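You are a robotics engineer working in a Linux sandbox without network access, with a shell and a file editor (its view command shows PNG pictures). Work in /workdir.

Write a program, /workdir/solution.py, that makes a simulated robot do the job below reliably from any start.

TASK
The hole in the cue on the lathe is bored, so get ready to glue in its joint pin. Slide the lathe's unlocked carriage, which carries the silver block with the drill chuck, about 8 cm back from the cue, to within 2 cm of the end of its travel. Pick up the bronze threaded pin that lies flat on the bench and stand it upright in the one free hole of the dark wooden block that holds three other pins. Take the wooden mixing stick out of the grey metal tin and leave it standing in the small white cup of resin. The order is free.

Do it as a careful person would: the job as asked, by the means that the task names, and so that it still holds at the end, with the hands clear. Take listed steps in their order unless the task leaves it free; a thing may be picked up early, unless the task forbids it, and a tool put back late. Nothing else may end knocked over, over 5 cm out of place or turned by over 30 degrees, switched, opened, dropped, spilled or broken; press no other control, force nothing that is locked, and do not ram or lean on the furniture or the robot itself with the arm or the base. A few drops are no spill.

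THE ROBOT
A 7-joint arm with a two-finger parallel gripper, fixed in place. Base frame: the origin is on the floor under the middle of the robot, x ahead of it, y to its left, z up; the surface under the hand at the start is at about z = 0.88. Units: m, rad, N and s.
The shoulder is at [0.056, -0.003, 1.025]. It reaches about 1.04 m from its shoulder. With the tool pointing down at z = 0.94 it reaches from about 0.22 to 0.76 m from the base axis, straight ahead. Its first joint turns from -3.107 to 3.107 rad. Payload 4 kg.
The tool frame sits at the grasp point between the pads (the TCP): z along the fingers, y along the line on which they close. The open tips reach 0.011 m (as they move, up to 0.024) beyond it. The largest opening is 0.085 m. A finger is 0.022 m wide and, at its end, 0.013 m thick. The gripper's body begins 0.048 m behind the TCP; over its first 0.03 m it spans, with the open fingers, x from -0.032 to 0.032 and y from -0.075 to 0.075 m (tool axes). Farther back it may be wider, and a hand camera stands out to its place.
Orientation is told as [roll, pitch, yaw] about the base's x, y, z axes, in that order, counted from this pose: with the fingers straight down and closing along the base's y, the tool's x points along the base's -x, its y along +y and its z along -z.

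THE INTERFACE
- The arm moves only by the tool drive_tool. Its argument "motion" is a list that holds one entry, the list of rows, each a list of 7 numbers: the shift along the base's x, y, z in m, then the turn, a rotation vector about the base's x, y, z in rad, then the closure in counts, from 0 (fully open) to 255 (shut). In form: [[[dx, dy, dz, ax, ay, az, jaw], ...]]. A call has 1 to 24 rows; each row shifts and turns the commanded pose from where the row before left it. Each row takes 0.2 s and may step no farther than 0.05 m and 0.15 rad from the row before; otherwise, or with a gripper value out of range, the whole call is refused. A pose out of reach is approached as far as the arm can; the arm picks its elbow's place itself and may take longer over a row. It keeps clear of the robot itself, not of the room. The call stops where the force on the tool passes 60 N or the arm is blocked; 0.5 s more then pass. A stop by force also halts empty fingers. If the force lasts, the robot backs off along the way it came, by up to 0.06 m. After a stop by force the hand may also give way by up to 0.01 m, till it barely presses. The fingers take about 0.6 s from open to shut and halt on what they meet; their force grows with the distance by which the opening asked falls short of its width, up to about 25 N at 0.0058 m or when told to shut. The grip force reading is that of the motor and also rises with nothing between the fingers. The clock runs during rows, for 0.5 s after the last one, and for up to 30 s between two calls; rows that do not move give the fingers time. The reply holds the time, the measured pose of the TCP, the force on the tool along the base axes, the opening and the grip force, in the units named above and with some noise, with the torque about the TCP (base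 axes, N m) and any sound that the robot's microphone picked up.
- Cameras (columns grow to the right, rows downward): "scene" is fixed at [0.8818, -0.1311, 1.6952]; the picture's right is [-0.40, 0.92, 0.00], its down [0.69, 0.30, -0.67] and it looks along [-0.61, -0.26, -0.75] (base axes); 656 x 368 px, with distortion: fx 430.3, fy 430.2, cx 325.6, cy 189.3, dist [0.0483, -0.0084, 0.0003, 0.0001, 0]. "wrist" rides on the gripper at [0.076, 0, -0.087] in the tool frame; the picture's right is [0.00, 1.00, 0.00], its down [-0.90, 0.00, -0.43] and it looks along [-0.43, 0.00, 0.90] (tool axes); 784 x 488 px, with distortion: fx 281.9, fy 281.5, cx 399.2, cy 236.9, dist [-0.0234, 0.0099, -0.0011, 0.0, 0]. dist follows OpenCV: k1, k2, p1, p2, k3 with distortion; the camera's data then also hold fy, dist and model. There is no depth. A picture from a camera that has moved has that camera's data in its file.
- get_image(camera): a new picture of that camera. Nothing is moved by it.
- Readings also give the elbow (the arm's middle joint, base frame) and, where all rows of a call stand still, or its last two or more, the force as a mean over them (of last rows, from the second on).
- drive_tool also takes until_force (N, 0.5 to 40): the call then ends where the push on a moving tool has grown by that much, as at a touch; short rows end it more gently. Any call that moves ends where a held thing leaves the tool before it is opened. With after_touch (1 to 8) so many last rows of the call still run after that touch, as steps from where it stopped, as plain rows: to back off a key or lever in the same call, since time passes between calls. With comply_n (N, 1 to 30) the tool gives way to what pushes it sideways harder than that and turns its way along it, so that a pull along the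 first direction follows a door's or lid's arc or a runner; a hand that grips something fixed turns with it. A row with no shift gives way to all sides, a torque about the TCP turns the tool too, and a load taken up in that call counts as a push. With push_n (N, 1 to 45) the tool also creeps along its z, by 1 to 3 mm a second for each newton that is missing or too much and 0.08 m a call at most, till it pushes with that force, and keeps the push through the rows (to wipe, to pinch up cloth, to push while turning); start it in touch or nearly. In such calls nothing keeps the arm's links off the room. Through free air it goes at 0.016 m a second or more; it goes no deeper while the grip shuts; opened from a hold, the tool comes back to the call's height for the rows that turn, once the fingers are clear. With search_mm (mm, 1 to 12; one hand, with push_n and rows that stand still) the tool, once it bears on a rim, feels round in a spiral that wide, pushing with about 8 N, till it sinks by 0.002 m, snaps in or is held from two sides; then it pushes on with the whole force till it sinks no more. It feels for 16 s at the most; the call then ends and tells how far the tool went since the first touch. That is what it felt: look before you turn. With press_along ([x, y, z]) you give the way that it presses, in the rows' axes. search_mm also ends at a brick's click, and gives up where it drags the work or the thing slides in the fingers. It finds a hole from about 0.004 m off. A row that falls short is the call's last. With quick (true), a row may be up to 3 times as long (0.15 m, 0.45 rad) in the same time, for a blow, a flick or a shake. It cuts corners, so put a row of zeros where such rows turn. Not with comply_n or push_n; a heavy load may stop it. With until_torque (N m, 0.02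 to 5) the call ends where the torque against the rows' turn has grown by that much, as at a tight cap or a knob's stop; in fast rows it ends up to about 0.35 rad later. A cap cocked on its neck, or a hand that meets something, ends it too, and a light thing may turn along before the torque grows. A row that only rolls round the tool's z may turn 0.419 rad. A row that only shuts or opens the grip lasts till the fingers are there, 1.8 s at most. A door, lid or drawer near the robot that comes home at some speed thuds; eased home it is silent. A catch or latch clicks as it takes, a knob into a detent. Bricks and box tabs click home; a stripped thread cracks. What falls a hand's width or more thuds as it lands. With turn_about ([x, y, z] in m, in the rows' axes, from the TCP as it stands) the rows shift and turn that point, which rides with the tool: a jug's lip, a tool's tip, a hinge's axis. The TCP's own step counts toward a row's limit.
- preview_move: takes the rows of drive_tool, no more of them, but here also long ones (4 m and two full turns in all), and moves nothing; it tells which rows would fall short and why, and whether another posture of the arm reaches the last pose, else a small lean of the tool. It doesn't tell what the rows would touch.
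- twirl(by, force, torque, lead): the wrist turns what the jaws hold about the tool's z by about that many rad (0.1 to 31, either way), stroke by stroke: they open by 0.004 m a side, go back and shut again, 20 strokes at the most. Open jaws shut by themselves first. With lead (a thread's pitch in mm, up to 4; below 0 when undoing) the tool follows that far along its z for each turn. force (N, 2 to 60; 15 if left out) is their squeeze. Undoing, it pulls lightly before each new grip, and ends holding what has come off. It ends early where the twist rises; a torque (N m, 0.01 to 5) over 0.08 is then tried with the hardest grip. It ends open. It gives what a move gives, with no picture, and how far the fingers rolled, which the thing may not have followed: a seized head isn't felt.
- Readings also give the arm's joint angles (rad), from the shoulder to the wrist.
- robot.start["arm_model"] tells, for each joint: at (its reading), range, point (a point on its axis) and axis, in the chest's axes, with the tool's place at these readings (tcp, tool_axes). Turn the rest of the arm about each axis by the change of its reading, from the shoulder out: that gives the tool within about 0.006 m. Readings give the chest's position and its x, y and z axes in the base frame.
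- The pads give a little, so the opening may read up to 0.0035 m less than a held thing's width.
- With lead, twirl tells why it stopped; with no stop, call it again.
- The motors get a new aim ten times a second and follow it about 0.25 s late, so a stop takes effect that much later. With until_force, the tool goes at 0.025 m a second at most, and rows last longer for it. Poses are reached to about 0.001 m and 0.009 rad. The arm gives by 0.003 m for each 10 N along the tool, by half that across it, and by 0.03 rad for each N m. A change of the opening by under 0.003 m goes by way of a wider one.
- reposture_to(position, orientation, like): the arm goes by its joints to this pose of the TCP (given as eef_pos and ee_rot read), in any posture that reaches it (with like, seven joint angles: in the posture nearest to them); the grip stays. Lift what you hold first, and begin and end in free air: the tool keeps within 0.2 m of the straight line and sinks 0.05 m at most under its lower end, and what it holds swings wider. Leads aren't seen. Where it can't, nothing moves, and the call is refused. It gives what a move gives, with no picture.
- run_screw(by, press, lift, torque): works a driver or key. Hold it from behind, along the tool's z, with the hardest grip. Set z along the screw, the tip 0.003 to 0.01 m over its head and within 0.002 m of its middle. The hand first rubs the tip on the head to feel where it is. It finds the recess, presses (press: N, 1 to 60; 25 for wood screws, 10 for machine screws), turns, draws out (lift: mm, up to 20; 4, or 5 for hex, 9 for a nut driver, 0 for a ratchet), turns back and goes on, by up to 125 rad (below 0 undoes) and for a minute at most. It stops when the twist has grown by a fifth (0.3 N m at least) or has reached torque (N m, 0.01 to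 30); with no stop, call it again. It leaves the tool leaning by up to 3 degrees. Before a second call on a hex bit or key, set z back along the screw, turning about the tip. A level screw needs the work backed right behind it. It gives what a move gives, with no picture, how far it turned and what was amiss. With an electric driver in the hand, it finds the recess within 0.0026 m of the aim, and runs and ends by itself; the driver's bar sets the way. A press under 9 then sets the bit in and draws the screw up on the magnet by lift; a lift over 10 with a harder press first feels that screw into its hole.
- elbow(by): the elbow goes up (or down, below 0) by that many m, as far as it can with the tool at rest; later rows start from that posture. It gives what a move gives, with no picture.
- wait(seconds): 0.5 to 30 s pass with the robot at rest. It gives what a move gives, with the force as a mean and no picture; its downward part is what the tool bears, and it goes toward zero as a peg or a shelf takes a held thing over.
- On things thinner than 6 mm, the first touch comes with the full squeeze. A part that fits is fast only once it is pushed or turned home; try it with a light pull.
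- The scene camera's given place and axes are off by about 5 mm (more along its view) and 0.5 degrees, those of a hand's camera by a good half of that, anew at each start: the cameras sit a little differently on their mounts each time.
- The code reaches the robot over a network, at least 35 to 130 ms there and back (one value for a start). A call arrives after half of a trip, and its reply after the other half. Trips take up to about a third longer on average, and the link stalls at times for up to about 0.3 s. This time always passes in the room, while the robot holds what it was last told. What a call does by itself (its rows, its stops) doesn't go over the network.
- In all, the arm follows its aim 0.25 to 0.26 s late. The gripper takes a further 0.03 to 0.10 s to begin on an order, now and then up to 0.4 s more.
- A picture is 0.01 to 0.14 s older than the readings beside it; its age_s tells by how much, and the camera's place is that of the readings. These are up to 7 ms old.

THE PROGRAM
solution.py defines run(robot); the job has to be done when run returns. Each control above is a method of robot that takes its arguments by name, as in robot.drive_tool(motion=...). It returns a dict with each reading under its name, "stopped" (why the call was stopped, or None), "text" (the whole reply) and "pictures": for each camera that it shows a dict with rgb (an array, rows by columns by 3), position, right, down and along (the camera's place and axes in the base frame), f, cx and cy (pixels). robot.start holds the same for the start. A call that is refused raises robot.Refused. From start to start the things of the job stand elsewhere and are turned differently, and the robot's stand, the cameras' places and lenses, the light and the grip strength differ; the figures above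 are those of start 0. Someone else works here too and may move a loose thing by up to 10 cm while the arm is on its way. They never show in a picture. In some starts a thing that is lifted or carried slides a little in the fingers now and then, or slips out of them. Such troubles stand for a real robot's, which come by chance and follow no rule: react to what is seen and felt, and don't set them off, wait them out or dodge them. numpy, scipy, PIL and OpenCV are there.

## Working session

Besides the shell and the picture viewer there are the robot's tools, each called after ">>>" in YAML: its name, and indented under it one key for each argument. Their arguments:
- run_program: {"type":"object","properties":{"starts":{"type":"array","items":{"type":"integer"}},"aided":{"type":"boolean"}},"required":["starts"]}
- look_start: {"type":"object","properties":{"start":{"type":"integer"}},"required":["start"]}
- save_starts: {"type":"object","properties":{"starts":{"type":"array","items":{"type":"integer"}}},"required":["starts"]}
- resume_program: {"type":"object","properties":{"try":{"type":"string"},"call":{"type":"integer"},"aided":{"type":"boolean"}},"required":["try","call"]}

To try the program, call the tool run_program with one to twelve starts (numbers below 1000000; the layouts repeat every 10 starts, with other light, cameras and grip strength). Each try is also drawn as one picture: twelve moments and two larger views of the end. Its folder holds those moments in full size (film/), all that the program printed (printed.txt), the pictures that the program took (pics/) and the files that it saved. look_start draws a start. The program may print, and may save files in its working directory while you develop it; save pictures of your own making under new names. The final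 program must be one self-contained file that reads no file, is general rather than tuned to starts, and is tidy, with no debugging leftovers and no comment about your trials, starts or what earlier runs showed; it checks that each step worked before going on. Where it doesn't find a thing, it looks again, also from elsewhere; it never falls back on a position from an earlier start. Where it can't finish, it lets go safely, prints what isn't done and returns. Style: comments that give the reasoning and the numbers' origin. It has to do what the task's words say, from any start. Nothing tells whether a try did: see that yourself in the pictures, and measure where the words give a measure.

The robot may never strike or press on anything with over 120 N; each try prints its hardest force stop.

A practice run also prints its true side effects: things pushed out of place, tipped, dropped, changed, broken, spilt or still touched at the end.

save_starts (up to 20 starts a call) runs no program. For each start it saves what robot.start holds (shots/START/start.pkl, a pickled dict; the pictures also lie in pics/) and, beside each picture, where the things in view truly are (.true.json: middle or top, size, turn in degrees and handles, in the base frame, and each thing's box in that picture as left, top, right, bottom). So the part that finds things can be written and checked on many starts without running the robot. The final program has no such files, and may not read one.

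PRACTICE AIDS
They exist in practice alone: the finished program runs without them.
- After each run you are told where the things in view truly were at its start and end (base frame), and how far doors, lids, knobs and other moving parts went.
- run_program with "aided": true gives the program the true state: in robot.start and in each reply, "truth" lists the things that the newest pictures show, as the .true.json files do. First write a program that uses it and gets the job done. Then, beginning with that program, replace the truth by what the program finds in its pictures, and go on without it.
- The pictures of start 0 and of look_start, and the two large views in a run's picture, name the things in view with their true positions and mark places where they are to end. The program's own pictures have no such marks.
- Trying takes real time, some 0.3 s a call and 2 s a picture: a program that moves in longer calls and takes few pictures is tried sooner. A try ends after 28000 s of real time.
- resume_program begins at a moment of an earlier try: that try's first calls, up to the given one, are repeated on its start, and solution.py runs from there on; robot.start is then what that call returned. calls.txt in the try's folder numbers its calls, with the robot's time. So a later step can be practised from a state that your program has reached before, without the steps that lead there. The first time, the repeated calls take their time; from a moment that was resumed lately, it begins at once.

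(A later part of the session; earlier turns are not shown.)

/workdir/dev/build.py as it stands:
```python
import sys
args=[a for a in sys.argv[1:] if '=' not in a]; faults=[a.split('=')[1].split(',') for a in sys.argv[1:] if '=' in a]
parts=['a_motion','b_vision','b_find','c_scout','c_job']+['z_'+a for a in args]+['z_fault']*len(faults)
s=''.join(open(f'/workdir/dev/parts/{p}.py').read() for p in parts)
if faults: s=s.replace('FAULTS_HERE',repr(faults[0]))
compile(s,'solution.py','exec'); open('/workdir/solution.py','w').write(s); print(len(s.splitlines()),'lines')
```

```bash
cd /workdir; for k in "pin block" "resin cup" "tin" "bronze pin" "carriage"; do echo -n "$k survey: "; cat runs/029*/log.txt | grep "$k S " | sed "s/.*$k S //" | awk '{printf "%s/%s ",$1,$2}'; echo; done; for d in runs/029*; do echo $d taps $(sed -n '/insert_pin check/,/pin block c/p' $d/log.txt | grep -c " stop ") $(grep "^end" $d/log.txt) $(grep -c SOUND $d/log.txt) $(grep -m1 "in hand" $d/log.txt | cut -c6-); grep "unwind\|out of reach\|SETBACK" $d/log.txt | tail -n +2; done; sed -n '/insert_pin check/,/pin block c/p' runs/029_start5670/log.txt runs/028_start93629/log.txt | cut -c1-120
```

```text
pin block survey: 0.62/0.43 0.65/0.42 0.81/0.41 0.85/0.53 0.72/0.44 0.84/0.49 
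resin cup survey: 0.93/0.51 0.97/0.50 0.90/0.46 0.90/0.40 0.98/0.48 0.96/0.46 
tin survey: 0.93/0.54 0.98/0.62 0.99/0.51 0.87/0.47 0.97/0.56 0.94/0.71 
bronze pin survey: 0.56/0.20 0.82/0.25 0.91/0.39 0.96/0.40 0.89/0.26 0.76/0.49 
carriage survey: 1.38/0.87 1.22/1.03 1.45/0.95 1.31/0.87 1.44/0.93 1.39/0.75 
runs/029_start1231 taps 2 end t 316.8 cpu 84 MB 289 0 in hand 1.03 foot along/across/y -0.3 0.1 1.2 turn -0.1
runs/029_start2345 taps 2 end t 327.8 cpu 86 MB 290 0 in hand 1.18 foot along/across/y 0.2 -0.2 0.7 turn 0.3
runs/029_start3453 taps 1 end t 308.8 cpu 83 MB 290 0 in hand 1.22 foot along/across/y -0.7 -0.0 -0.2 turn 0.0
     unwind from [ 0.395 -0.133  1.2  ] tilt 15 q [ 0.8  0.1  1.1  1.4  0.2  1.7 -1.2]
runs/029_start4569 taps 5 end t 319.1 cpu 79 MB 290 0 in hand 1.26 foot along/across/y -0.4 -0.0 0.9 turn 0.0
runs/029_start5670 taps 7 end t 351.2 cpu 84 MB 294 0 in hand 1.29 foot along/across/y 0.6 -0.1 -0.5 turn 0.1
     unwind from [ 0.187 -0.377  1.201] tilt 15 q [ 1.3 -0.2  2.2  1.3  0.4  1.7 -1.4]
runs/029_start6782 taps 3 end t 329.1 cpu 84 MB 292 0 in hand 1.26 foot along/across/y 0.8 -0.6 0.3 turn 0.7
     unwind from [0.47  0.027 1.22 ] tilt 10 q [ 0.1  0.1  0.1  1.2 -0.   1.7  0. ]
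     unwind from [ 0.268 -0.139  1.198] tilt 21 q [ 1.1 -0.3  0.9  1.6  0.5  2.  -2.2]
  #19 insert_pin check 1.43 [-0.2 -0.4  0. ] 1.41
     stop  stopped in row 7: the  short [ -0.1  -0.1 -25. ] w 0.0089 F [ 0.8 -0.1 -0.5]
     stop  stopped in row 4: the  short [ -0.1  -0.3 -24.8] w 0.0089 F [-0.9  0.6  0.4]
     stop  stopped in row 4: the  short [ -0.7  -0.2 -24.7] w 0.0089 F [0.5 0.4 0. ]
     stop  stopped in row 4: the  short [  0.6   0.6 -24.8] w 0.0089 F [-0.4  0.5  0.8]
     stop  stopped in row 4: the  short [ -0.   1. -25.] w 0.0089 F [0.7 0.6 0. ]
     stop  stopped in row 4: the  short [  0.1   0.5 -24.5] w 0.0089 F [ 0.2  0.1 -0.2]
     stop  stopped in row 15: the short [ 0.6  0.  -5.1] w 0.0089 F [0.  0.2 0.2]
  #21 pin block c 1.10 0.74 0.37 [ 0.15 -0.41] -1
  #17 insert_pin check 1.50 [-0.4  0.1  0. ] 1.45
     stop  stopped in row 6: the  short [ -0.5  -0.1 -25. ] w 0.0092 F [0.3 0.5 1.9]
     stop  stopped in row 4: the  short [  0.9  -0.1 -24.4] w 0.0092 F [-0.2 -0.3 -0.1]
     stop  stopped in row 4: the  short [ -0.4  -0.3 -25. ] w 0.0092 F [-0.4  0.2  0.9]
     stop  stopped in row 5: the  short [  0.5   0.1 -24.8] w 0.0092 F [-0.2 -0.6 -0.2]
     stop  stopped in row 14: the short [-0.2  0.5 -4.7] w 0.0092 F [-1.1  0.2  0.2]
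  #19 pin block c 1.13 0.72 0.40 [0.51 0.15] 90
```

```bash
cd /workdir && python dev/build.py && wc -l solution.py && awk 'length>120' solution.py | wc -l && grep -n -i -E "debug|truth|open\(|pickle|imwrite|trial|start [0-9]|earlier run" solution.py; python -m pyflakes solution.py 2>&1 | head; ls; free -m
```

```text
1344 lines
1344 solution.py
0
python3.13: No module named pyflakes
dev
pics
runs
shots
solution.py
start0
               total        used        free      shared  buff/cache   available
Mem:            3987         354        3484          13         378        3632
Swap:              0           0           0
```

```bash
cd /workdir && sed -n 1,460p solution.py
```

```text
"""Get ready to glue the joint pin into a cue.

Three steps: stand the bronze pin in the free hole of the pin block, slide the
lathe's carriage back, and move the mixing stick from its tin into the resin cup.
Everything is found in the hand camera's pictures, looked at again just before it
is touched, and checked afterwards. Units are m, rad and N, in the base frame.
"""
import copy
import itertools
import math
from dataclasses import dataclass, replace
from math import radians

import cv2
import numpy as np
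from scipy.optimize import least_squares
from scipy.spatial.transform import Rotation

UP = np.array([0.0, 0.0, 1.0])
BENCH = 0.88                      # height of the bench top, from the task


class Setback(Exception):
    """A step did not go as expected; the job looks again and starts it anew."""


# ------------------------------------------------------------------ geometry

def level(angle):
    """The horizontal unit vector(s) with this bearing."""
    return np.stack([np.cos(angle), np.sin(angle), np.zeros_like(angle, float)], -1)


def bearing(vector):
    return math.atan2(vector[1], vector[0])


def unit(vector):
    return vector / np.linalg.norm(vector, axis=-1, keepdims=True)


def wrap(angle):
    return (angle + math.pi) % math.tau - math.pi


def at_height(point, z):
    return np.array([point[0], point[1], z])


def apart(a, b):
    """Horizontal distance."""
    return math.hypot(a[0] - b[0], a[1] - b[1])


@dataclass
class Pose:
    """A tool pose whose fingers close along a level line.

    yaw is the bearing of the hand's camera side. A positive tilt swings the
    fingers that way, so that the camera rides on top.
    """
    p: np.ndarray
    yaw: float
    tilt: float

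    @property
    def axes(self):
        ahead, c, s = level(self.yaw), math.cos(self.tilt), math.sin(self.tilt)
        return np.column_stack([c * ahead + s * UP, -level(self.yaw + math.pi / 2), s * ahead - c * UP])

    @classmethod
    def placing(cls, tool_point, target, yaw, tilt):
        """The pose that brings a point of the tool frame to the target."""
        return cls(target - cls(target, yaw, tilt).axes @ tool_point, yaw, tilt)

    def shifted(self, shift):
        return replace(self, p=self.p + shift)

    def back(self, distance):
        return self.shifted(-distance * self.axes[:, 2])


@dataclass
class Solid:
    """An obstacle: an upright box with rounded corners that stands on the bench."""
    centre: np.ndarray
    top: float
    radius: float = 0.0
    half: tuple = (0.0, 0.0)
    yaw: float = 0.0

    def gap(self, points):
        offset = points - self.centre
        along = np.abs(offset @ level(self.yaw)) - self.half[0]
        across = np.abs(offset @ level(self.yaw + math.pi / 2)) - self.half[1]
        side = np.hypot(along.clip(0), across.clip(0)) + np.maximum(along, across).clip(None, 0) - self.radius
        above = points[:, 2] - self.top
        return (np.hypot(side.clip(0), above.clip(0)) + np.maximum(side, above).clip(None, 0)).min()


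# ------------------------------------------------------------------- the arm

# Link lengths and joint limits as robot.start["arm_model"] gives them.
SHOULDER = np.array([0.06, 0.0, 1.025])
UPPER_ARM, FOREARM, HAND = 0.421, 0.314, 0.310
ELBOW_LIMIT, WRIST_LIMIT, ROLL_LIMIT = 2.53, 2.04, 3.05
MAST_HEAD = np.array([-0.02, 0.16, 1.525])   # on the robot's own stand
TOOL_AT_ZERO = np.diag([-1.0, 1.0, -1.0])    # the tool's axes where ee_rot reads zero
OPEN = 0.085
FINGER_TIP = 0.024                # how far nearly shut fingers reach beyond the TCP
FINGER_HALF = 0.011               # half of a finger's width


def box_points(x, y, z, spacing):
    """A grid of points that fills the box with these (low, high) bounds."""
    ticks = [np.linspace(a, b, math.ceil((b - a) / spacing) + 1) for a, b in (x, y, z)]
    return np.stack(np.meshgrid(*ticks), -1).reshape(-1, 3)


# The hand's shape in the tool frame: the body as the task gives it, the rest
# measured in the scene camera's pictures.
HAND_BODY = np.vstack([
    box_points((-0.032, 0.032), (-0.040, 0.040), (-0.100, -0.048), 0.017),   # palm
    box_points((-0.018, 0.018), (-0.075, 0.075), (-0.100, -0.040), 0.018),   # knuckles
    box_points((0.066, 0.092), (-0.013, 0.013), (-0.122, -0.085), 0.013),    # camera
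    box_points((-0.056, 0.066), (-0.030, 0.030), (-0.125, -0.100), 0.025),   # its mount
    box_points((0.037, 0.080), (-0.046, 0.046), (-0.175, -0.135), 0.024),    # sensor module
    box_points((-0.042, 0.042), (-0.042, 0.042), (-0.360, -0.125), 0.030),   # wrist
])


def finger_points(opening):
    pad = box_points((-FINGER_HALF, FINGER_HALF), (0.0, 0.013), (-0.015, FINGER_TIP), 0.008)
    link = box_points((-0.013, 0.013), (0.0, 0.028), (-0.040, -0.020), 0.014)
    finger = np.vstack([pad, link]) + [0.0, opening / 2, 0.0]
    return np.vstack([finger, finger * [1, -1, 1]])


def wrist_offset(pose):
    return pose.p - HAND * pose.axes[:, 2] - SHOULDER


def relative_yaw(pose):
    """The yaw against the arm's own bearing: about what the last joint reads."""
    return wrap(pose.yaw - bearing(wrist_offset(pose)))


def joint_margin(pose):
    """How far (rad) the arm is from the limits of its posture, with the elbow up."""
    wrist = wrist_offset(pose)
    span = np.linalg.norm(wrist)
    cos_elbow = (span ** 2 - UPPER_ARM ** 2 - FOREARM ** 2) / (2 * UPPER_ARM * FOREARM)
    if abs(cos_elbow) >= 1:
        return -1.0
    elbow = math.acos(cos_elbow)
    slope = math.asin(wrist[2] / span) - math.asin(UPPER_ARM * math.sin(elbow) / span)
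    forearm = math.cos(slope) * level(bearing(wrist)) + math.sin(slope) * UP
    bend = math.acos(np.clip(forearm @ pose.axes[:, 2], -1, 1))
    to_head = MAST_HEAD - SHOULDER - wrist
    head_gap = np.linalg.norm(to_head - np.clip(to_head @ forearm, -FOREARM, 0) * forearm)
    return min(elbow - 0.25,                       # the last 0.25 rad of stretching gain only 6 mm
               ELBOW_LIMIT - elbow,
               WRIST_LIMIT - bend,
               ROLL_LIMIT - abs(relative_yaw(pose)),
               math.pi / 2 + 0.3 - slope - elbow,  # an upper arm that leans back flips the shoulder
               8 * (head_gap - 0.135))             # the forearm meets the mast's head at 0.135 m


def between(start, goal, step, turn):
    """Poses from start to goal, round the base and never through the last joint's dead zone."""
    first, last = start.p - SHOULDER, goal.p - SHOULDER
    swing = wrap(bearing(last) - bearing(first))
    spin = (relative_yaw(goal) - relative_yaw(start)
            + wrap(bearing(wrist_offset(goal)) - bearing(wrist_offset(start))))
    near, far = math.hypot(*first[:2]), math.hypot(*last[:2])
    length = math.hypot(swing * max(near, far), far - near, last[2] - first[2])
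    count = math.ceil(max(length / step, math.hypot(spin, goal.tilt - start.tilt) / turn, 1))
    return [Pose(SHOULDER + (near + t * (far - near)) * level(bearing(first) + t * swing)
                 + (first[2] + t * (last[2] - first[2])) * UP,
                 start.yaw + t * spin, start.tilt + t * (goal.tilt - start.tilt))
            for t in np.arange(1, count + 1) / count]


class Arm:
    """Moves the tool and keeps the newest readings."""

    def __init__(self, robot):
        self.robot = robot
        self.jaw = 0
        self.read(robot.start)

    def read(self, reply):
        self.axes = Rotation.from_euler("xyz", reply["ee_rot"]).as_matrix() @ TOOL_AT_ZERO
        yaw = math.atan2(self.axes[0, 1], -self.axes[1, 1])
        fingers = self.axes[:, 2]
        self.pose = Pose(np.array(reply["eef_pos"]), yaw, math.atan2(fingers @ level(yaw), -fingers[2]))
        self.elbow = np.array(reply["elbow"])
        self.width = reply["width"]
        self.twisted = abs(reply["joint angles"][2]) > 1      # the upper arm has rolled over
        return reply["stopped"] or ("out of reach" if "out of reach" in reply["text"] else None)

    def drive(self, rows, **options):
        rows = [[*map(float, row), self.jaw] for row in rows]
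        return self.read(self.robot.drive_tool(motion=[rows], **options))

    def rest(self, seconds=0.5):
        self.read(self.robot.wait(seconds=seconds))

    def follow(self, poses, **options):
        """Drives through the poses. Returns why that stopped early, or None."""
        points = [self.pose.p] + [pose.p for pose in poses]
        frames = [self.axes] + [pose.axes for pose in poses]
        rows = [[*(points[i + 1] - points[i]), *Rotation.from_matrix(frames[i + 1] @ frames[i].T).as_rotvec()]
                for i in range(len(poses))]
        for first in range(0, len(rows), 24):
            stopped = self.drive(rows[first:first + 24], **options)
            if stopped:
                return stopped
        return None

    def line(self, goal, step=0.015, **options):
        """A straight move. Returns why it stopped early, or None."""
        start = self.pose
        shift, spin, dip = goal.p - start.p, wrap(goal.yaw - start.yaw), goal.tilt - start.tilt
        count = math.ceil(max(np.linalg.norm(shift) / step, math.hypot(spin, dip) / 0.08, 1))
        return self.follow([Pose(start.p + t * shift, start.yaw + t * spin, start.tilt + t * dip)
                            for t in np.arange(1, count + 1) / count], **options)

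    def settle(self, goal, tolerance=0.0006):
        """Friction in the joints leaves a mm or more after a move; small moves take that out."""
        for _ in range(4):
            if np.linalg.norm(goal.p - self.pose.p) < tolerance:
                break
            self.line(goal)

    def raise_elbow(self):
        """The arm lets its elbow drift sideways, but joint_margin counts on it being up."""
        if abs((self.elbow - SHOULDER) @ level(bearing(wrist_offset(self.pose)) + math.pi / 2)) > 0.05:
            self.read(self.robot.elbow(by=0.15))

    def unwind(self, goal):
        """Goes from free air to the goal by the joints, into the plain elbow-up posture."""
        self.read(self.robot.reposture_to(
            position=goal.p.tolist(),
            orientation=Rotation.from_matrix(goal.axes @ TOOL_AT_ZERO).as_euler("xyz").tolist(),
            like=[bearing(wrist_offset(goal)), 0.2, 0.0, 1.3, 0.0, 1.5, relative_yaw(goal)]))

    def set_jaws(self, opening):
        self.jaw = round(255 * (1 - opening / OPEN))
        self.drive([[0.0] * 6])


# ------------------------------------------------------------ keeping clear

class Space:
    """What the hand has to keep clear of, and moves that do so."""

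    def __init__(self, arm):
        self.arm = arm
        self.solids = {}              # name of a thing -> its solids
        self.load = np.zeros((0, 3))  # points of the thing in the hand, tool frame

    def cost(self, pose, opening, ignore=(), low=False):
        """0 for an easy pose, 1 or more for a tight one, 100 or more for an impossible one.

        Low poses bring the fingers down to their work. In all others the whole
        hand stays above the small things on the bench that have no solids.
        """
        axes = pose.axes
        body = HAND_BODY @ axes.T + pose.p
        fingers = np.vstack([finger_points(opening)] + ([] if low else [self.load])) @ axes.T + pose.p
        hand = np.vstack([body, fingers])
        gap = min([solid.gap(hand) for name, solids in self.solids.items() if name not in ignore
                   for solid in solids] + [body[:, 2].min() - BENCH])
        margin = joint_margin(pose)
        # Sanding blocks, pads and tins of wax stand up to 45 mm high.
        clutter = BENCH + 0.05 - (body if low else hand)[:, 2].min()
        return (max(0.0, 1 - gap / 0.025) ** 2 + max(0.0, 1 - margin / 0.3) ** 2 + max(0.0, clutter / 0.02)
                + 100 * max(0.0, (gap < 0.002) - gap / 0.01 * (gap < 0)) + 100 * (margin < 0.02))

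    def travel(self, goal):
        """Goes to the goal through free air: straight, or else over whatever is in the way."""
        arm, start = self.arm, self.arm.pose
        step, turn = (0.025, 0.08) if len(self.load) else (0.04, 0.12)
        highest = max(start.p[2], goal.p[2])
        ways = [[start, goal]] + [
            [start, replace(start, p=at_height(start.p, z)), replace(goal, p=at_height(goal.p, z)), goal]
            for z in highest + np.array([0.0, 0.03, 0.06, 0.10, 0.15])]
        best = None
        for rank, way in enumerate(ways):
            poses = [pose for a, b in zip(way, way[1:]) for pose in between(a, b, step, turn)]
            cost = max(self.cost(pose, arm.width) for pose in poses) + 0.03 * rank
            if best is None or cost < best[0]:
                best = cost, poses
        stopped = arm.follow(best[1])
        if stopped:
            raise Setback(f"a move stopped: {stopped}")
        arm.raise_elbow()


# -------------------------------------------------------------- the pictures

# The hand camera in the tool frame, as the task gives it: place, then right, down and along.
CAMERA_PLACE = np.array([0.076, 0.0, -0.0873])
CAMERA_AXES = np.array([[0.0, 1.0, 0.0], [-0.9026, 0.0, -0.4305], [-0.4305, 0.0, 0.9026]])
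# Log RGB -> brightness, redness, yellowness. Colour counts double: wood, cork,
# stick and bronze differ more in it than in brightness.
COLOUR_MIX = np.array([[0.3, 0.5, 0.2], [2.0, -2.0, 0.0], [0.0, 1.0, -1.0]], np.float32)
TONE_STEP = np.array([0.8, 0.35, 0.25], np.float32)   # about the bench's difference from white
EDGE_STEP = 0.04                  # log brightness per pixel of an edge that counts half
FIXED_POINT = 4096                # a view's values stay under 8, so 16 bits hold them in half the memory


def blur(image, sigma):
    return cv2.GaussianBlur(image, (0, 0), sigma)


def packed(image):
    return np.round(image * FIXED_POINT).astype(np.int16)


def look_up(image, pixels):
    return cv2.remap(image, pixels, None, cv2.INTER_LINEAR) * np.float32(1 / FIXED_POINT)


def channel_sum(image):
    return image[..., 0] + image[..., 1] + image[..., 2]


def edge_field(colour, sigma):
    """Edge strength (0 to 1) times the cosine and the sine of twice the edge's direction, and alone."""
    smooth = blur(colour, sigma)
    dx, dy = (cv2.Scharr(smooth, cv2.CV_32F, *order, scale=sigma / 32) for order in ((1, 0), (0, 1)))
    xx, xy, yy = (blur(channel_sum(a * b), 0.7) for a, b in ((dx, dx), (dx, dy), (dy, dy)))
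    steepness = np.sqrt(xx + yy) + 1e-6
    scale = steepness * (steepness + EDGE_STEP)
    return cv2.merge([part / scale for part in (yy - xx, -2 * xy, xx + yy)])


class View:
    """A picture of the hand camera with the tool's pose at that moment."""

    def __init__(self, picture, arm, eye):
        self.lens = np.array([[picture["f"], 0, picture["cx"]], [0, picture["fy"], picture["cy"]], [0, 0, 1]])
        self.distortion = np.array(picture["dist"], float)
        self.tool_p, self.tool_axes, self.eye = arm.pose.p, arm.axes, eye
        self.fingers = "shut" if arm.width < 0.04 else "open"
        colour = np.log(picture["rgb"].astype(np.float32) + 8) @ COLOUR_MIX.T
        self.colour = packed(colour)
        self.edges = {"fine": packed(edge_field(colour, 0.8)), "coarse": packed(edge_field(colour, 2.0))}

    @property
    def place(self):
        return self.tool_p + self.tool_axes @ (CAMERA_PLACE + self.eye.mount[:3])

    @property
    def axes(self):
        return Rotation.from_rotvec(self.eye.mount[3:]).as_matrix() @ CAMERA_AXES @ self.tool_axes.T

    def of_hand(self):
        """The same picture in the tool frame, for what is between the fingers."""
        view = copy.copy(self)
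        view.tool_p, view.tool_axes, view.fingers = np.zeros(3), np.eye(3), None
        return view

    def project(self, points):
        """The points' pixels, and whether they are in the picture and clear of the fingers."""
        right, down, along = ((points @ axis - self.place @ axis).astype(np.float32) for axis in self.axes)
        depth = along.clip(0.01)
        x, y = (right / depth).clip(-2, 2), (down / depth).clip(-2, 2)
        k1, k2, p1, p2, k3 = self.distortion.tolist()
        (fx, _, cx), (_, fy, cy), _ = self.lens.tolist()
        r2 = x * x + y * y
        radial = 1 + r2 * (k1 + r2 * (k2 + r2 * k3))
        column = cx + fx * (x * radial + 2 * p1 * x * y + p2 * (r2 + 2 * x * x))
        row = cy + fy * (y * radial + p1 * (r2 + 2 * y * y) + 2 * p2 * x * y)
        # The outline of the fingers in the picture, with 12 px to spare for the mount's error.
        aside = np.abs(column - cx)
        free = True
        if self.fingers == "shut":
            free = row < 238 + 0.8 * (aside - 45).clip(0)
        elif self.fingers == "open":
            free = (row < 270 + 0.5 * (aside - 135).clip(0)) | ((aside < 82) & (row < 430))
        height, width = self.colour.shape[:2]
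        inside = (column > 2) & (column < width - 3) & (row > 2) & (row < height - 3) & (depth > 0.02)
        return np.stack([column, row], -1), free & inside

    def sample(self, points):
        """The colours at an array of points (rows, columns, 3), and which are valid."""
        pixels, valid = self.project(points)
        return look_up(self.colour, pixels), valid

    def tones(self, colours):
        """Colours as differences from the bench's (-1 to 1), and how foreign they are in all (0 to 1)."""
        tones = np.tanh((colours - self.eye.bench_colour) / TONE_STEP)
        return cv2.merge([tones, channel_sum(tones * tones) / 3])

    def on_bench(self, pixels):
        flat = cv2.undistortPoints(pixels.astype(float)[:, None], self.lens, self.distortion)[:, 0]
        rays = np.column_stack([flat, np.ones(len(flat))]) @ self.axes
        return self.place + rays * ((BENCH - self.place[2]) / rays[:, 2:])


def level_grid(centre, reach, cell):
    """A square of points round the centre; x grows with the column and y with the row."""
    ticks = cell * np.arange(-round(reach / cell), round(reach / cell) + 1)
    x, y = np.meshgrid(ticks, ticks)
    return centre + np.dstack([x, y, np.zeros_like(x)])


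def peak_offset(around):
    """The sub-pixel place of the peak of a 3 x 3 patch, or None if it is a ridge."""
    slope = np.array([around[1, 2] - around[1, 0], around[2, 1] - around[0, 1]]) / 2
    mixed = (around[2, 2] + around[0, 0] - around[0, 2] - around[2, 0]) / 4
    curve = -np.array([[around[1] @ [1, -2, 1], mixed], [mixed, around[:, 1] @ [1, -2, 1]]])
    return np.linalg.solve(curve, slope) if np.linalg.eigvalsh(curve)[0] > 0.015 else None


def match_bench(views, centre):
    """Pixels that show the same patch of the bench's grain in two of the views."""
    cell, half, slack = 0.00125, 16, 8
    grid = level_grid(at_height(centre, BENCH), 0.3, cell)
    grain, usable = [], []
    for view in views:
        colours, valid = view.sample(grid)
        grain.append(blur(colours[..., 0], 1.0) - blur(colours[..., 0], 4.0))
        usable.append(cv2.erode(valid.astype(np.uint8), np.ones((2 * (half + slack) + 1,) * 2)))
    spots = range(half + slack, len(grid) - half - slack, 2 * half)
    matches = []
    for a, b in itertools.combinations(range(len(views)), 2):
        pairs = []
        for row, column in itertools.product(spots, spots):
            if usable[a][row, column] and usable[b][row, column]:
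                patch, field = (grain[k][row - r:row + r + 1, column - r:column + r + 1]
                                for k, r in ((a, half), (b, half + slack)))
                likeness = cv2.matchTemplate(field, patch, cv2.TM_CCOEFF_NORMED)
                _, best, _, (x, y) = cv2.minMaxLoc(likeness)
                if best > 0.7 and 0 < min(x, y) and max(x, y) < 2 * slack:
                    offset = peak_offset(likeness[y - 1:y + 2, x - 1:x + 2])
                    if offset is not None:
                        pairs.append([grid[row, column], grid[row, column] + cell * np.r_[offset + [x, y] - slack, 0]])
        if pairs:
            pairs = np.array(pairs)
            matches.append((views[a], views[a].project(pairs[:, 0])[0], views[b], views[b].project(pairs[:, 1])[0]))
    return matches


class Eye:
    """Takes pictures and knows how the camera really sits on the hand."""

    def __init__(self, arm):
        self.arm = arm
        self.mount = np.zeros(6)      # shift and turn against the given mount
        self.bench_colour = np.zeros(3, np.float32)

    def look(self):
        self.arm.rest()               # a picture is older than the readings, so stand still first
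        return View(self.arm.robot.get_image(camera="wrist")["pictures"]["wrist"], self.arm, self)

    def calibrate(self, views, centre):
```

```bash
cd /workdir && sed -n 460,900p solution.py
```

```text
    def calibrate(self, views, centre):
        """Finds the mount at which the bench's grain lies at the same place in all views.

        As given it is off by some 3 mm and 0.3 degrees; the pin has under 1 mm of play.
        """
        def misfit(mount):
            self.mount = mount
            gaps = [(a.on_bench(in_a) - b.on_bench(in_b))[:, :2].ravel() / 0.0003 for a, in_a, b, in_b in matches]
            return np.concatenate(gaps + [mount / np.repeat([0.003, 0.006], 3)])

        matches = match_bench(views, centre)
        self.mount = least_squares(misfit, self.mount, loss="cauchy", x_scale=0.001, max_nfev=25).x
        samples = [view.sample(level_grid(at_height(centre, BENCH), 0.15, 0.01)) for view in views]
        self.bench_colour = np.median(np.vstack([colours[valid] for colours, valid in samples]), axis=0)


# ------------------------------------------------------- what things look like

# Sizes, measured in calibrated close-ups.
PIN_LENGTH, PIN_RADIUS = 0.076, 0.00465
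STICK_LENGTH, STICK_WIDTH = 0.140, 0.012
RACK_HEIGHT, RACK_HALF = 0.028, (0.058, 0.022)       # the "rack" is the wooden pin block
HOLE_DEPTH, HOLE_RADIUS, HOLE_PLACES = 0.021, 0.0055, (-0.039, -0.013, 0.013, 0.039)
PIN_RISE = PIN_LENGTH - HOLE_DEPTH                   # of a standing pin over the rack
CUP_HEIGHT, TIN_HEIGHT, POT_RADIUS, POT_FLOOR = 0.051, 0.070, 0.027, 0.004
BLOCK_HEIGHT, BLOCK_HALF = 0.193, (0.027, 0.028)     # the carriage's silver block

# A model has one row for each feature: its place, the direction of the edge there,
# and the weights of that edge, of edges in any direction ("busy"), of brightness,
# of redness, of yellowness and of a colour that is foreign to the bench.


def features(points, along=(0, 0, 0), edge=0.0, busy=0.0, tone=(0, 0, 0), foreign=0.0):
    """Rows of a model that share the given weights between them."""
    points = np.array(points, float).reshape(-1, 3)
    weights = np.tile([edge, busy, *tone, foreign], (len(points), 1)) / len(points)
    return np.hstack([points, np.broadcast_to(along, points.shape), weights])


def line(start, end, count, **weights):
    weights.setdefault("along", unit(np.subtract(end, start)))
    return features(np.linspace(start, end, count), **weights)


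def ring(centre, radius, count, **weights):
    angles = np.arange(count) * math.tau / count
    return features(centre + radius * level(angles), along=level(angles + math.pi / 2), **weights)


def arc(z, radius, middle, **weights):
    angles = middle + np.radians([-50, -25, 0, 25, 50])
    return features(z * UP + radius * level(angles), along=level(angles + math.pi / 2), **weights)


def rectangle(half, count, edge):
    x, y = half
    sides = [((0.003 - x, side * y, 0), (x - 0.003, side * y, 0)) for side in (1, -1)]
    ends = [((side * x, 0.003 - y, 0), (side * x, y - 0.003, 0)) for side in (1, -1)]
    return np.vstack([line(start, end, count, edge=edge / 4) for start, end in sides + ends])


def rails(y, z, count, **weights):
    """Two lines along a rod, at this distance on either side of its axis."""
    return np.vstack([line((0, side, z[0]), (0, side, z[1]), count, **weights) for side in (y, -y)])


def standing_pin(x):
    """Seen from above, a pin's top is a bright ring round its domed end."""
    return np.vstack([ring((x, 0, PIN_RISE - 0.002), 0.0045, 8, edge=1.0),
                      ring((x, 0, PIN_RISE - 0.002), 0.002, 3, tone=(0.3, 0, 0))])


# The pots, the rack and the silver block have their origin in the middle of the top.
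CUP = np.vstack([ring((0, 0, 0), POT_RADIUS, 32, edge=1.0),
                 ring((0, 0, 0), 0.022, 12, tone=(0.3, -0.3, 0)),
                 ring((0, 0, 0), 0.036, 12, tone=(-0.15, 0.15, 0))])
TIN = np.vstack([ring((0, 0, 0), POT_RADIUS - 0.0007, 32, edge=1.0),
                 ring((0, 0, 0), 0.018, 12, tone=(-0.3, -0.3, 0)),
                 ring((0, 0, 0), 0.036, 12, tone=(0.15, 0.15, 0))])
RACK = np.vstack([rectangle(RACK_HALF, 10, edge=1.0)]
                 + [standing_pin(x) * np.repeat([1, 0.25], [6, 6]) for x in HOLE_PLACES])
HOLE = np.vstack([ring((0, 0, 0), HOLE_RADIUS, 20, edge=1.0),
                  ring((0, 0, 0), 0.003, 6, tone=(-1.0, 0, 0)),
                  ring((0, 0, 0), 0.009, 8, tone=(1.0, 0, 0))])
# x points along the chuck to the cue.
BLOCK = np.vstack([
    rectangle(BLOCK_HALF, 10, edge=0.9),
    line((0.019, -0.020, 0), (0.019, 0.022, 0), 6, tone=(0.25, -0.05, 0)),               # bare silver round the knob
    line((-0.018, 0.022, 0), (0.012, 0.022, 0), 4, tone=(0.15, -0.05, 0)),
    features([(x, y, -0.018) for x in (0.047, 0.056, 0.064) for y in (-0.019, 0.004)],
             tone=(-0.4, 0, 0)),                                                         # black chuck
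    line((-0.049, 0.012, -0.055), (-0.049, 0.030, -0.055), 3, tone=(-0.2, 0, 0)),        # grey readout
    line((-0.043, -0.012, -0.055), (-0.043, 0.032, -0.055), 5, edge=0.2),
    line((0.015, -0.066, -0.070), (0.060, -0.076, -0.070), 4, tone=(0.2, 0, -0.15)),     # bright grey bearing plate
    line((-0.021, -0.082, -0.070), (-0.021, -0.058, -0.070), 4, edge=0.15),
    line((0.068, -0.082, -0.070), (0.068, -0.058, -0.070), 4, edge=0.15)])

# Rods have their origin in the middle; z points to the top, which is the pin's domed end.
ACROSS = (0, 1, 0)
# A rod that lies flat: its own colour, its edges and ends, and bare bench round it. The weights
# are a statistical fit that tells it from the bench's grain and from the tools that lie about.
PIN_OUTLINE = np.vstack([
    line((0, 0, -0.035), (0, 0, 0.035), 10, busy=0.1, tone=(0, -1.0, 0.5)),
    rails(0.004, (-0.035, 0.035), 10, edge=0.25, tone=(-0.25, 0.15, 0.2)),
    rails(0.012, (-0.036, 0.036), 7, busy=-0.1, tone=(0.15, 0.05, -0.25), foreign=-0.4),
    features([(0, y, z) for y in (-0.003, 0.003) for z in (-0.056, -0.046, 0.046, 0.056)],
             busy=-0.2, tone=(0, 0.1, -0.2), foreign=-0.4),
    features([(0, 0, -0.038), (0, 0, 0.038)], along=ACROSS, edge=0.4, busy=0.2, tone=(0, 0.1, 0.3), foreign=-0.2)])
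STICK = np.vstack([
    line((0, 0, -0.064), (0, 0, 0.064), 12, tone=(0.45, -0.5, 0)),
    rails(STICK_WIDTH / 2, (-0.064, 0.064), 12, edge=0.35),
    rails(0.012, (-0.064, 0.064), 8, tone=(-0.12, 0.12, 0), foreign=-0.25),
    features([(0, 0, z) for z in (-0.084, -0.076, 0.076, 0.084)], busy=-0.1, tone=(-0.15, 0.1, 0), foreign=-0.25),
    features([(0, 0, -0.07), (0, 0, 0.07)], along=ACROSS, edge=0.5)])
PIN = np.vstack([
    rails(0.001, (-0.014, -0.002), 4, tone=(0.5, 0, 0)),                         # the smooth shank shines
    rails(0.001, (-0.036, -0.018), 6, busy=0.08, tone=(-0.04, 0, 0)),            # both threads glitter
    rails(0.001, (0.002, 0.034), 9, busy=0.12, tone=(-0.06, 0, 0)),
    rails(0.004, (-0.036, -0.018), 6, tone=(-0.16, 0, 0)),                       # their flanks are dark
    rails(0.004, (0.002, 0.034), 9, tone=(-0.24, 0, 0)),
    rails(0.0046, (-0.036, 0.034), 12, edge=0.3),
    rails(0.011, (-0.036, 0.034), 8, busy=-0.3, foreign=-0.3),                   # bare bench all round
    rails(0.003, (-0.048, -0.043), 2, busy=-0.15), rails(0.003, (0.043, 0.048), 2, busy=-0.15),
    features([(0, 0, -0.038), (0, 0, 0.038)], along=ACROSS, edge=0.15)])

# In the fingers the pin is seen from over its domed end, and x points to the camera's side.
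HELD_PIN = np.vstack([
    arc(0.0342, PIN_RADIUS, math.pi, edge=0.5), arc(0.040, PIN_RADIUS, math.pi, busy=-0.2),
    arc(-0.0385, PIN_RADIUS, 0.0, edge=0.4), arc(-0.048, 0.003, 0.0, busy=-0.2),
    rails(0.0045, (0.012, 0.032), 8, edge=0.25), rails(0.0044, (-0.036, -0.024), 5, edge=0.1),
    line((0.0046, 0, -0.035), (0.0046, 0, -0.021), 5, busy=0.5),                 # thread
    line((0.0046, 0, -0.012), (0.0046, 0, -0.006), 3, busy=-0.5),                # shank
    line((0.0046, 0, 0.001), (0.0046, 0, 0.028), 8, busy=0.4)])                  # thread
HELD_STICK = np.vstack([
    rails(STICK_WIDTH / 2, (-0.068, 0.0), 12, edge=0.3),
    line((0, -0.004, -STICK_LENGTH / 2), (0, 0.004, -STICK_LENGTH / 2), 5, edge=0.4),
    rails(0.002, (-0.062, 0.055), 14, busy=-0.3, tone=(0.1, -0.2, 0.2))])
# The half of the stick that stands out of a pot. It is pale, but as yellow as the bench.
STICK_TOP = np.vstack([
    rails(STICK_WIDTH / 2, (0.012, 0.066), 16, edge=0.45),
    line((0, -0.003, STICK_LENGTH / 2), (0, 0.003, STICK_LENGTH / 2), 4, edge=0.1),
    rails(0.002, (0.012, 0.066), 8, busy=-0.15, tone=(0.25, -0.5, 0.45), foreign=-0.4)])


# ------------------------------------------------------------ finding things

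@dataclass
class Find:
    """Where a model fits: its origin, its z-y-z Euler angles, and how well."""
    centre: np.ndarray
    yaw: float = 0.0
    lean: float = 0.0
    twist: float = 0.0
    score: float = 0.0

    @property
    def state(self):
        return np.array([*self.centre, self.yaw, self.lean, self.twist])

    @property
    def axes(self):
        return Rotation.from_euler("ZYZ", self.state[3:]).as_matrix()

    def point(self, x=0.0, z=0.0):
        return self.centre + self.axes @ [x, 0.0, z]


def score(find):
    return find.score


def distinct(finds):
    """The finds, the best first, without those that lie on a better one."""
    finds = sorted(finds, key=score, reverse=True)
    return [find for k, find in enumerate(finds) if all(apart(find.centre, other.centre) > 0.02 for other in finds[:k])]


def scores(model, views, states, scale="fine"):
    """How well the model fits the views in each state. Only what is in sight counts."""
    frames = Rotation.from_euler("ZYZ", states[:, 3:]).as_matrix().transpose(0, 2, 1)
    points = model[:, :3] @ frames + states[:, None, :3]
    ahead = points + 0.001 * model[:, 3:6] @ frames
    share = np.abs(model[:, 6:]).sum(1) / np.abs(model[:, 6:]).sum()
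    total, seen = 0.0, 0.0
    for view in views:
        pixels, valid = view.project(points)
        if not valid.any():
            continue
        dx, dy = np.moveaxis(view.project(ahead)[0] - pixels, -1, 0)
        edges = look_up(view.edges[scale], pixels)
        agreement = (edges[..., 0] * (dx * dx - dy * dy) + edges[..., 1] * 2 * dx * dy) / (dx * dx + dy * dy + 1e-9)
        tones = view.tones(look_up(view.colour, pixels))
        fit = agreement * model[:, 6] + edges[..., 2] * model[:, 7] + np.einsum("sfk,fk->sf", tones, model[:, 8:])
        total = total + (fit * valid).sum(1)
        seen = seen + valid @ share
    return np.zeros(len(states)) + total / np.maximum(seen, min(0.8 * len(views), 2.0))


def refine(model, views, guess, spread, rounds=8, draws=200):
    """The best fit near the guess: draws states, keeps the best twenty and draws round those."""
    random = np.random.default_rng(0)
    mean, scatter = guess.state, np.diag(spread) if np.ndim(spread) == 1 else np.array(spread)
    for k in range(rounds):
        states = mean + random.standard_normal((draws, len(scatter))) @ scatter
        states[0] = mean
        best = states[np.argsort(-scores(model, views, states, "coarse" if k < 2 else "fine"))[:20]]
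        scatter = (best - mean) / math.sqrt(len(best))
        mean = best.mean(0)
    return Find(mean[:3], *mean[3:], score=scores(model, views, mean[None])[0])


def flat_spread(shift, turn=0.0):
    """The spread for a thing that can only slide and turn on the bench."""
    return [shift, shift, 0.0, radians(turn), 0.0, 0.0]


class Overlay:
    """Views laid over each other on level planes: only what is at a plane's height stays sharp."""
    CELL, BORDER = 0.002, 56      # the border holds the largest model
    TILE = 0.45                   # wider areas are searched in tiles, to save memory

    def __init__(self, views, centre, reach):
        self.views, self.planes = views, {}
        self.grid = level_grid(at_height(centre, 0.0), reach + self.BORDER * self.CELL, self.CELL)

    def plane(self, z):
        """The three parts of the edge field and the four tones, as means over the views."""
        key = round(z, 3)
        if key not in self.planes:
            total, count = (np.zeros((*self.grid.shape[:2], depth), np.float32) for depth in (7, 1))
            for view in self.views:
                colours, valid = view.sample(self.grid + z * UP)
                if valid.any():
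                    valid = cv2.erode(valid.astype(np.float32), np.ones((5, 5)))[..., None]
                    total += cv2.merge([edge_field(colours, 0.8), view.tones(colours)]) * valid
                    count += valid
            self.planes[key] = cv2.split(blur(total / (count + 0.5), 0.8))
        return self.planes[key]

    def search(self, model, z, yaws, lean, count):
        """The likeliest places of the model, whose origin is at this height."""
        size = len(self.grid) - 2 * self.BORDER
        best, best_yaw = np.full((size, size), -9.0, np.float32), np.zeros((size, size))
        for yaw in yaws:
            axes = Find(np.zeros(3), yaw, lean).axes
            total = np.zeros((size, size), np.float32)
            points, directions = model[:, :3] @ axes.T, model[:, 3:6] @ axes.T
            for point, along, (edge, *tone) in zip(points, directions, model[:, 6:].tolist()):
                column, row = (self.BORDER + np.round(point[:2] / self.CELL)).astype(int)
                double = 2 * bearing(along)
                weights = [edge * math.cos(double), edge * math.sin(double), *tone]
                for weight, image in zip(weights, self.plane(z + point[2])):
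                    if abs(weight) > 1e-5:
                        cv2.scaleAdd(image[row:row + size, column:column + size], weight, total, total)
            best_yaw[total > best] = yaw
            best = np.maximum(best, total)
        finds = []
        for _ in range(count):
            _, peak, _, (column, row) = cv2.minMaxLoc(best)
            place = self.grid[row + self.BORDER, column + self.BORDER] + z * UP
            finds.append(Find(place, best_yaw[row, column], lean, score=peak))
            cv2.circle(best, (column, row), 12, -9.0, -1)
        return finds


@dataclass(eq=False)
class Kind:
    """How to find a thing that stands or lies on the bench."""
    name: str
    outline: np.ndarray           # the model for the wide search
    model: np.ndarray             # the model for the exact fit
    height: float                 # of their origin over the bench
    sure: float                   # a close-up score midway between the thing's and its look-alikes'
    sights: tuple                 # close-ups: distance, sideways slope of the line of sight, turn of the hand
    turn: float = 0.0             # the turn after which the outline repeats; 0 if it is round
    lean: float = 0.0

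    def search(self, views, centre, reach, count, possible=lambda find: True):
        """The best fits at possible places in the square that reaches so far round the centre, the best first."""
        yaws = np.arange(0, self.turn, radians(7.5)) if self.turn else [0.0]
        tiles, guesses = math.ceil(2 * reach / Overlay.TILE), []
        for x, y in itertools.product(np.linspace(-reach, reach, 2 * tiles + 1)[1::2], repeat=2):
            tile = Overlay(views, centre + [x, y, 0], reach / tiles)
            guesses += filter(possible, tile.search(self.outline, BENCH + self.height, yaws, self.lean, count))
        ends = (0.0,) if self.model is self.outline else (0.0, math.pi)
        spread = flat_spread(0.0025, 4 if self.turn else 0)
        return distinct(max((refine(self.model, views, replace(guess, yaw=guess.yaw + end), spread) for end in ends),
                            key=score) for guess in distinct(guesses)[:count])


CUP_KIND = Kind("resin cup", CUP, CUP, CUP_HEIGHT, 0.68, ((0.26, 0.35, 0), (0.26, -0.35, 0)))
TIN_KIND = Kind("tin", TIN, TIN, TIN_HEIGHT, 0.9, ((0.28, 0.35, 0), (0.28, -0.35, 0)))
RACK_KIND = Kind("pin block", RACK, RACK, RACK_HEIGHT, 0.75, ((0.22, 0, 60), (0.22, 0, -60)), math.pi)
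BLOCK_KIND = Kind("carriage", BLOCK, BLOCK, BLOCK_HEIGHT, 1.2, ((0.22, -0.3, 0), (0.22, 0.3, 0)), math.tau)
PIN_KIND = Kind("bronze pin", PIN_OUTLINE, PIN, PIN_RADIUS, 0.9, ((0.18, 0, 0),), math.pi, math.pi / 2)
STICK_KIND = Kind("fallen stick", STICK, STICK, 0.002, 1.15, ((0.22, 0, 0),), math.pi, math.pi / 2)
STICK_SPREAD = [0.002, 0.002, 0.001, 0.1, 0.03, 0.15]


def stick_in(pot, views):
    """The stick that stands on this pot's floor and leans on its rim, or None."""
    random, count = np.random.default_rng(0), 4000
    floor = at_height(pot.centre, BENCH + POT_FLOOR)
    feet = floor + 0.022 * np.sqrt(random.random((count, 1))) * level(random.uniform(0, math.tau, count))
    rests = pot.centre + random.uniform(0.018, 0.025, (count, 1)) * level(random.uniform(0, math.tau, count))
    axes, fits = unit(rests - feet), []
    for twist in (0.0, math.pi / 2):          # flat against the rim, or on its edge
        states = np.column_stack([feet + STICK_LENGTH / 2 * axes, np.arctan2(axes[:, 1], axes[:, 0]),
                                  np.arccos(axes[:, 2]), random.normal(twist, 0.3, count)])
        best = states[np.argsort(-scores(STICK_TOP, views, states, "coarse"))[:4]]
        fits += [refine(STICK_TOP, views, Find(state[:3], *state[3:]), STICK_SPREAD, 12) for state in best]
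    inside = [fit for fit in fits if np.linalg.norm(fit.point(z=-STICK_LENGTH / 2) - floor) < POT_RADIUS + 0.003]
    # In close-ups a stick scores over 1, and what lies behind an empty pot under 0.75.
    return max((fit for fit in inside if fit.score > 0.85), key=score, default=None)


def read_rack(rack, views):
    """The middle of the rack's empty hole (or None), and how many pins stand in it."""
    free, pins = None, 0
    for x in HOLE_PLACES:
        place = Find(rack.point(x))
        hole = refine(HOLE, views, place, flat_spread(0.0007), 5)
        pin = refine(standing_pin(0), views, place, flat_spread(0.002), 5)
        if hole.score - pin.score > 0.8:      # 1.3 or more if empty, 0.3 or less if filled
            free = hole.centre
        elif pin.score > 0.35:                # 0.5 or more with a pin, 0.15 or less without
            pins += 1
    return free, pins


# ------------------------------------------------------------ looking around

def cheapest(options, what):
    """The rest of the (cost, ...) option that costs least."""
    cost, *choice = min(options, key=lambda option: option[0])
    if cost >= 100:
        raise Setback(f"there is no room to {what}")
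    return choice


class Scout:
    """Looks for the things, remembers where they are and tells the space about them."""
    REACH = 0.85                  # farther from the shoulder the hand can take nothing off the bench
    MOVED = 0.13                  # someone may move a loose thing by 0.1 m

    def __init__(self, arm, space):
        self.arm, self.space, self.eye = arm, space, Eye(arm)
        # The scene camera is aimed at the work, so the search starts round that bearing.
        scene = arm.robot.start["pictures"]["scene"]
        along, position = np.array(scene["along"]), np.array(scene["position"])
        self.middle = position + along * (BENCH - position[2]) / along[2]
        self.known = {}               # name -> where the thing was last seen
        self.leads = {}               # name -> where the last survey shows something like it
        self.sticks = {}              # name of a pot -> the stick in it, or None
        self.hole, self.pins = None, 0
        self.surveys = 0
        self.overviews, self.surveyed = [], None      # the last survey's views and its middle

    def go_home(self):
        """Up over all that stands on the bench, and into the plain posture."""
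        ahead, pose = bearing(self.middle), self.arm.pose
        # A hand that lies low can't rise far with its wrist at the limit, so it may have to point down more.
        lifts = [Pose(at_height(pose.p, max(pose.p[2], 1.2)), pose.yaw, tilt)
                 for tilt in (pose.tilt, radians(40), radians(10))]
        self.arm.line(max(lifts, key=lambda lift: min(joint_margin(lift), 0.2)), step=0.04)
        self.arm.unwind(Pose(at_height(SHOULDER + 0.41 * level(ahead), 1.22), ahead, radians(10)))

    def survey(self):
        """Pictures of the near, middle and far bench from arcs high over it; each survey from other places."""
        ahead = bearing(self.middle) + radians((0, 20, -20)[self.surveys % 3])
        self.surveys += 1
        self.overviews, self.surveyed, self.leads = [], SHOULDER + 0.42 * level(ahead), {}
        for reach, z, tilt, sweep, count in ((0.35, 1.2, -3, -25, 2), (0.41, 1.22, 10, 60, 5),
                                             (0.53, 1.26, 40, -54, 4)):
            poses = [Pose(at_height(SHOULDER + reach * level(angle), z), angle, radians(tilt))
                     for angle in ahead + np.radians(np.linspace(-sweep, sweep, 61))]
            poses = [pose for pose in poses if joint_margin(pose) > 0.05]      # far left the mast is in the way
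            for k in np.linspace(0, len(poses) - 1, min(count, len(poses))):
                self.space.travel(poses[round(k)])
                self.overviews.append(self.eye.look())
        self.eye.calibrate(self.overviews, self.middle)

    def leads_to(self, kind):
        """The places where the last survey shows something like this thing."""
        lathe = [] if kind is BLOCK_KIND else self.space.solids.get(BLOCK_KIND.name, [])

        def possible(find):       # in reach, and not among the lathe's many straight and round edges
            return (apart(find.centre, SHOULDER) < self.REACH
                    and all(solid.gap(find.centre[None]) > 0 for solid in lathe))

        if kind.name not in self.leads:
            finds = kind.search(self.overviews, self.surveyed, 0.66, 6, possible)
            self.leads[kind.name] = [find for find in finds if find.score > 0.4 * kind.sure][:3]
        return self.leads[kind.name]

    def presume(self, *kinds):
        """Takes the best lead for the thing until a close-up tells better, so that the hand keeps clear of it."""
        for kind in kinds:
            if self.leads_to(kind):
                self.note(kind, self.leads_to(kind).pop(0), self.overviews)

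    def look_at(self, target, distance, side=0.0, turn=0.0):
        """A picture of the target from the easiest pose near the one asked for."""
        outward = bearing(target - SHOULDER)
        best_dip = 0 if len(self.space.load) else 15     # what the fingers hold hides the picture's middle
        options = []
        for slant, dip, swing, extra in itertools.product((0, 15, 30, -15, -30), (0, 10, -15), (0, -30, 30),
                                                          (0.0, 0.04, 0.08)):
            sight = unit(math.tan(radians(slant)) * level(outward) - side * level(outward + math.pi / 2) - UP)
            yaw = outward + radians(turn + swing)
            tilt = math.atan2(sight @ level(yaw), -sight[2]) + radians(best_dip + dip)
            pose = Pose.placing(CAMERA_PLACE, target - (distance + extra) * sight, yaw, tilt)
            preference = abs(slant) / 60 + abs(dip) / 100 + abs(swing) / 150 + extra / 0.08
            options.append((self.space.cost(pose, self.arm.width) + preference, pose))
        self.space.travel(*cheapest(options, "look"))
        return self.eye.look()

    def find_near(self, kind, place):
        """Takes close-ups of the place. Returns the thing, if it is there or near by, and the close-ups."""
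        for _ in range(3):
            views = [self.look_at(at_height(place, BENCH + kind.height), *sight) for sight in kind.sights]
            if kind is RACK_KIND:             # close-ups with the hand turned far show the mount best
                self.eye.calibrate(self.overviews + views, place)
            find = kind.search(views, place, self.MOVED, 4)[0]
            if apart(find.centre, place) < 0.03 or find.score < 0.7 * kind.sure:
                break
            place = find.centre
        if find.score < kind.sure or apart(find.centre, place) >= 0.03:
            return None, views
        self.note(kind, find, views)
        return find, views

    def places(self, kind):
        """Where to look: where it was last, where the survey points, and where a new survey points."""
        if kind.name in self.known:
            yield self.known[kind.name].centre
        yield from (lead.centre for lead in self.leads_to(kind))
        self.survey()
        yield from (lead.centre for lead in self.leads_to(kind))

    def find(self, kind):
```

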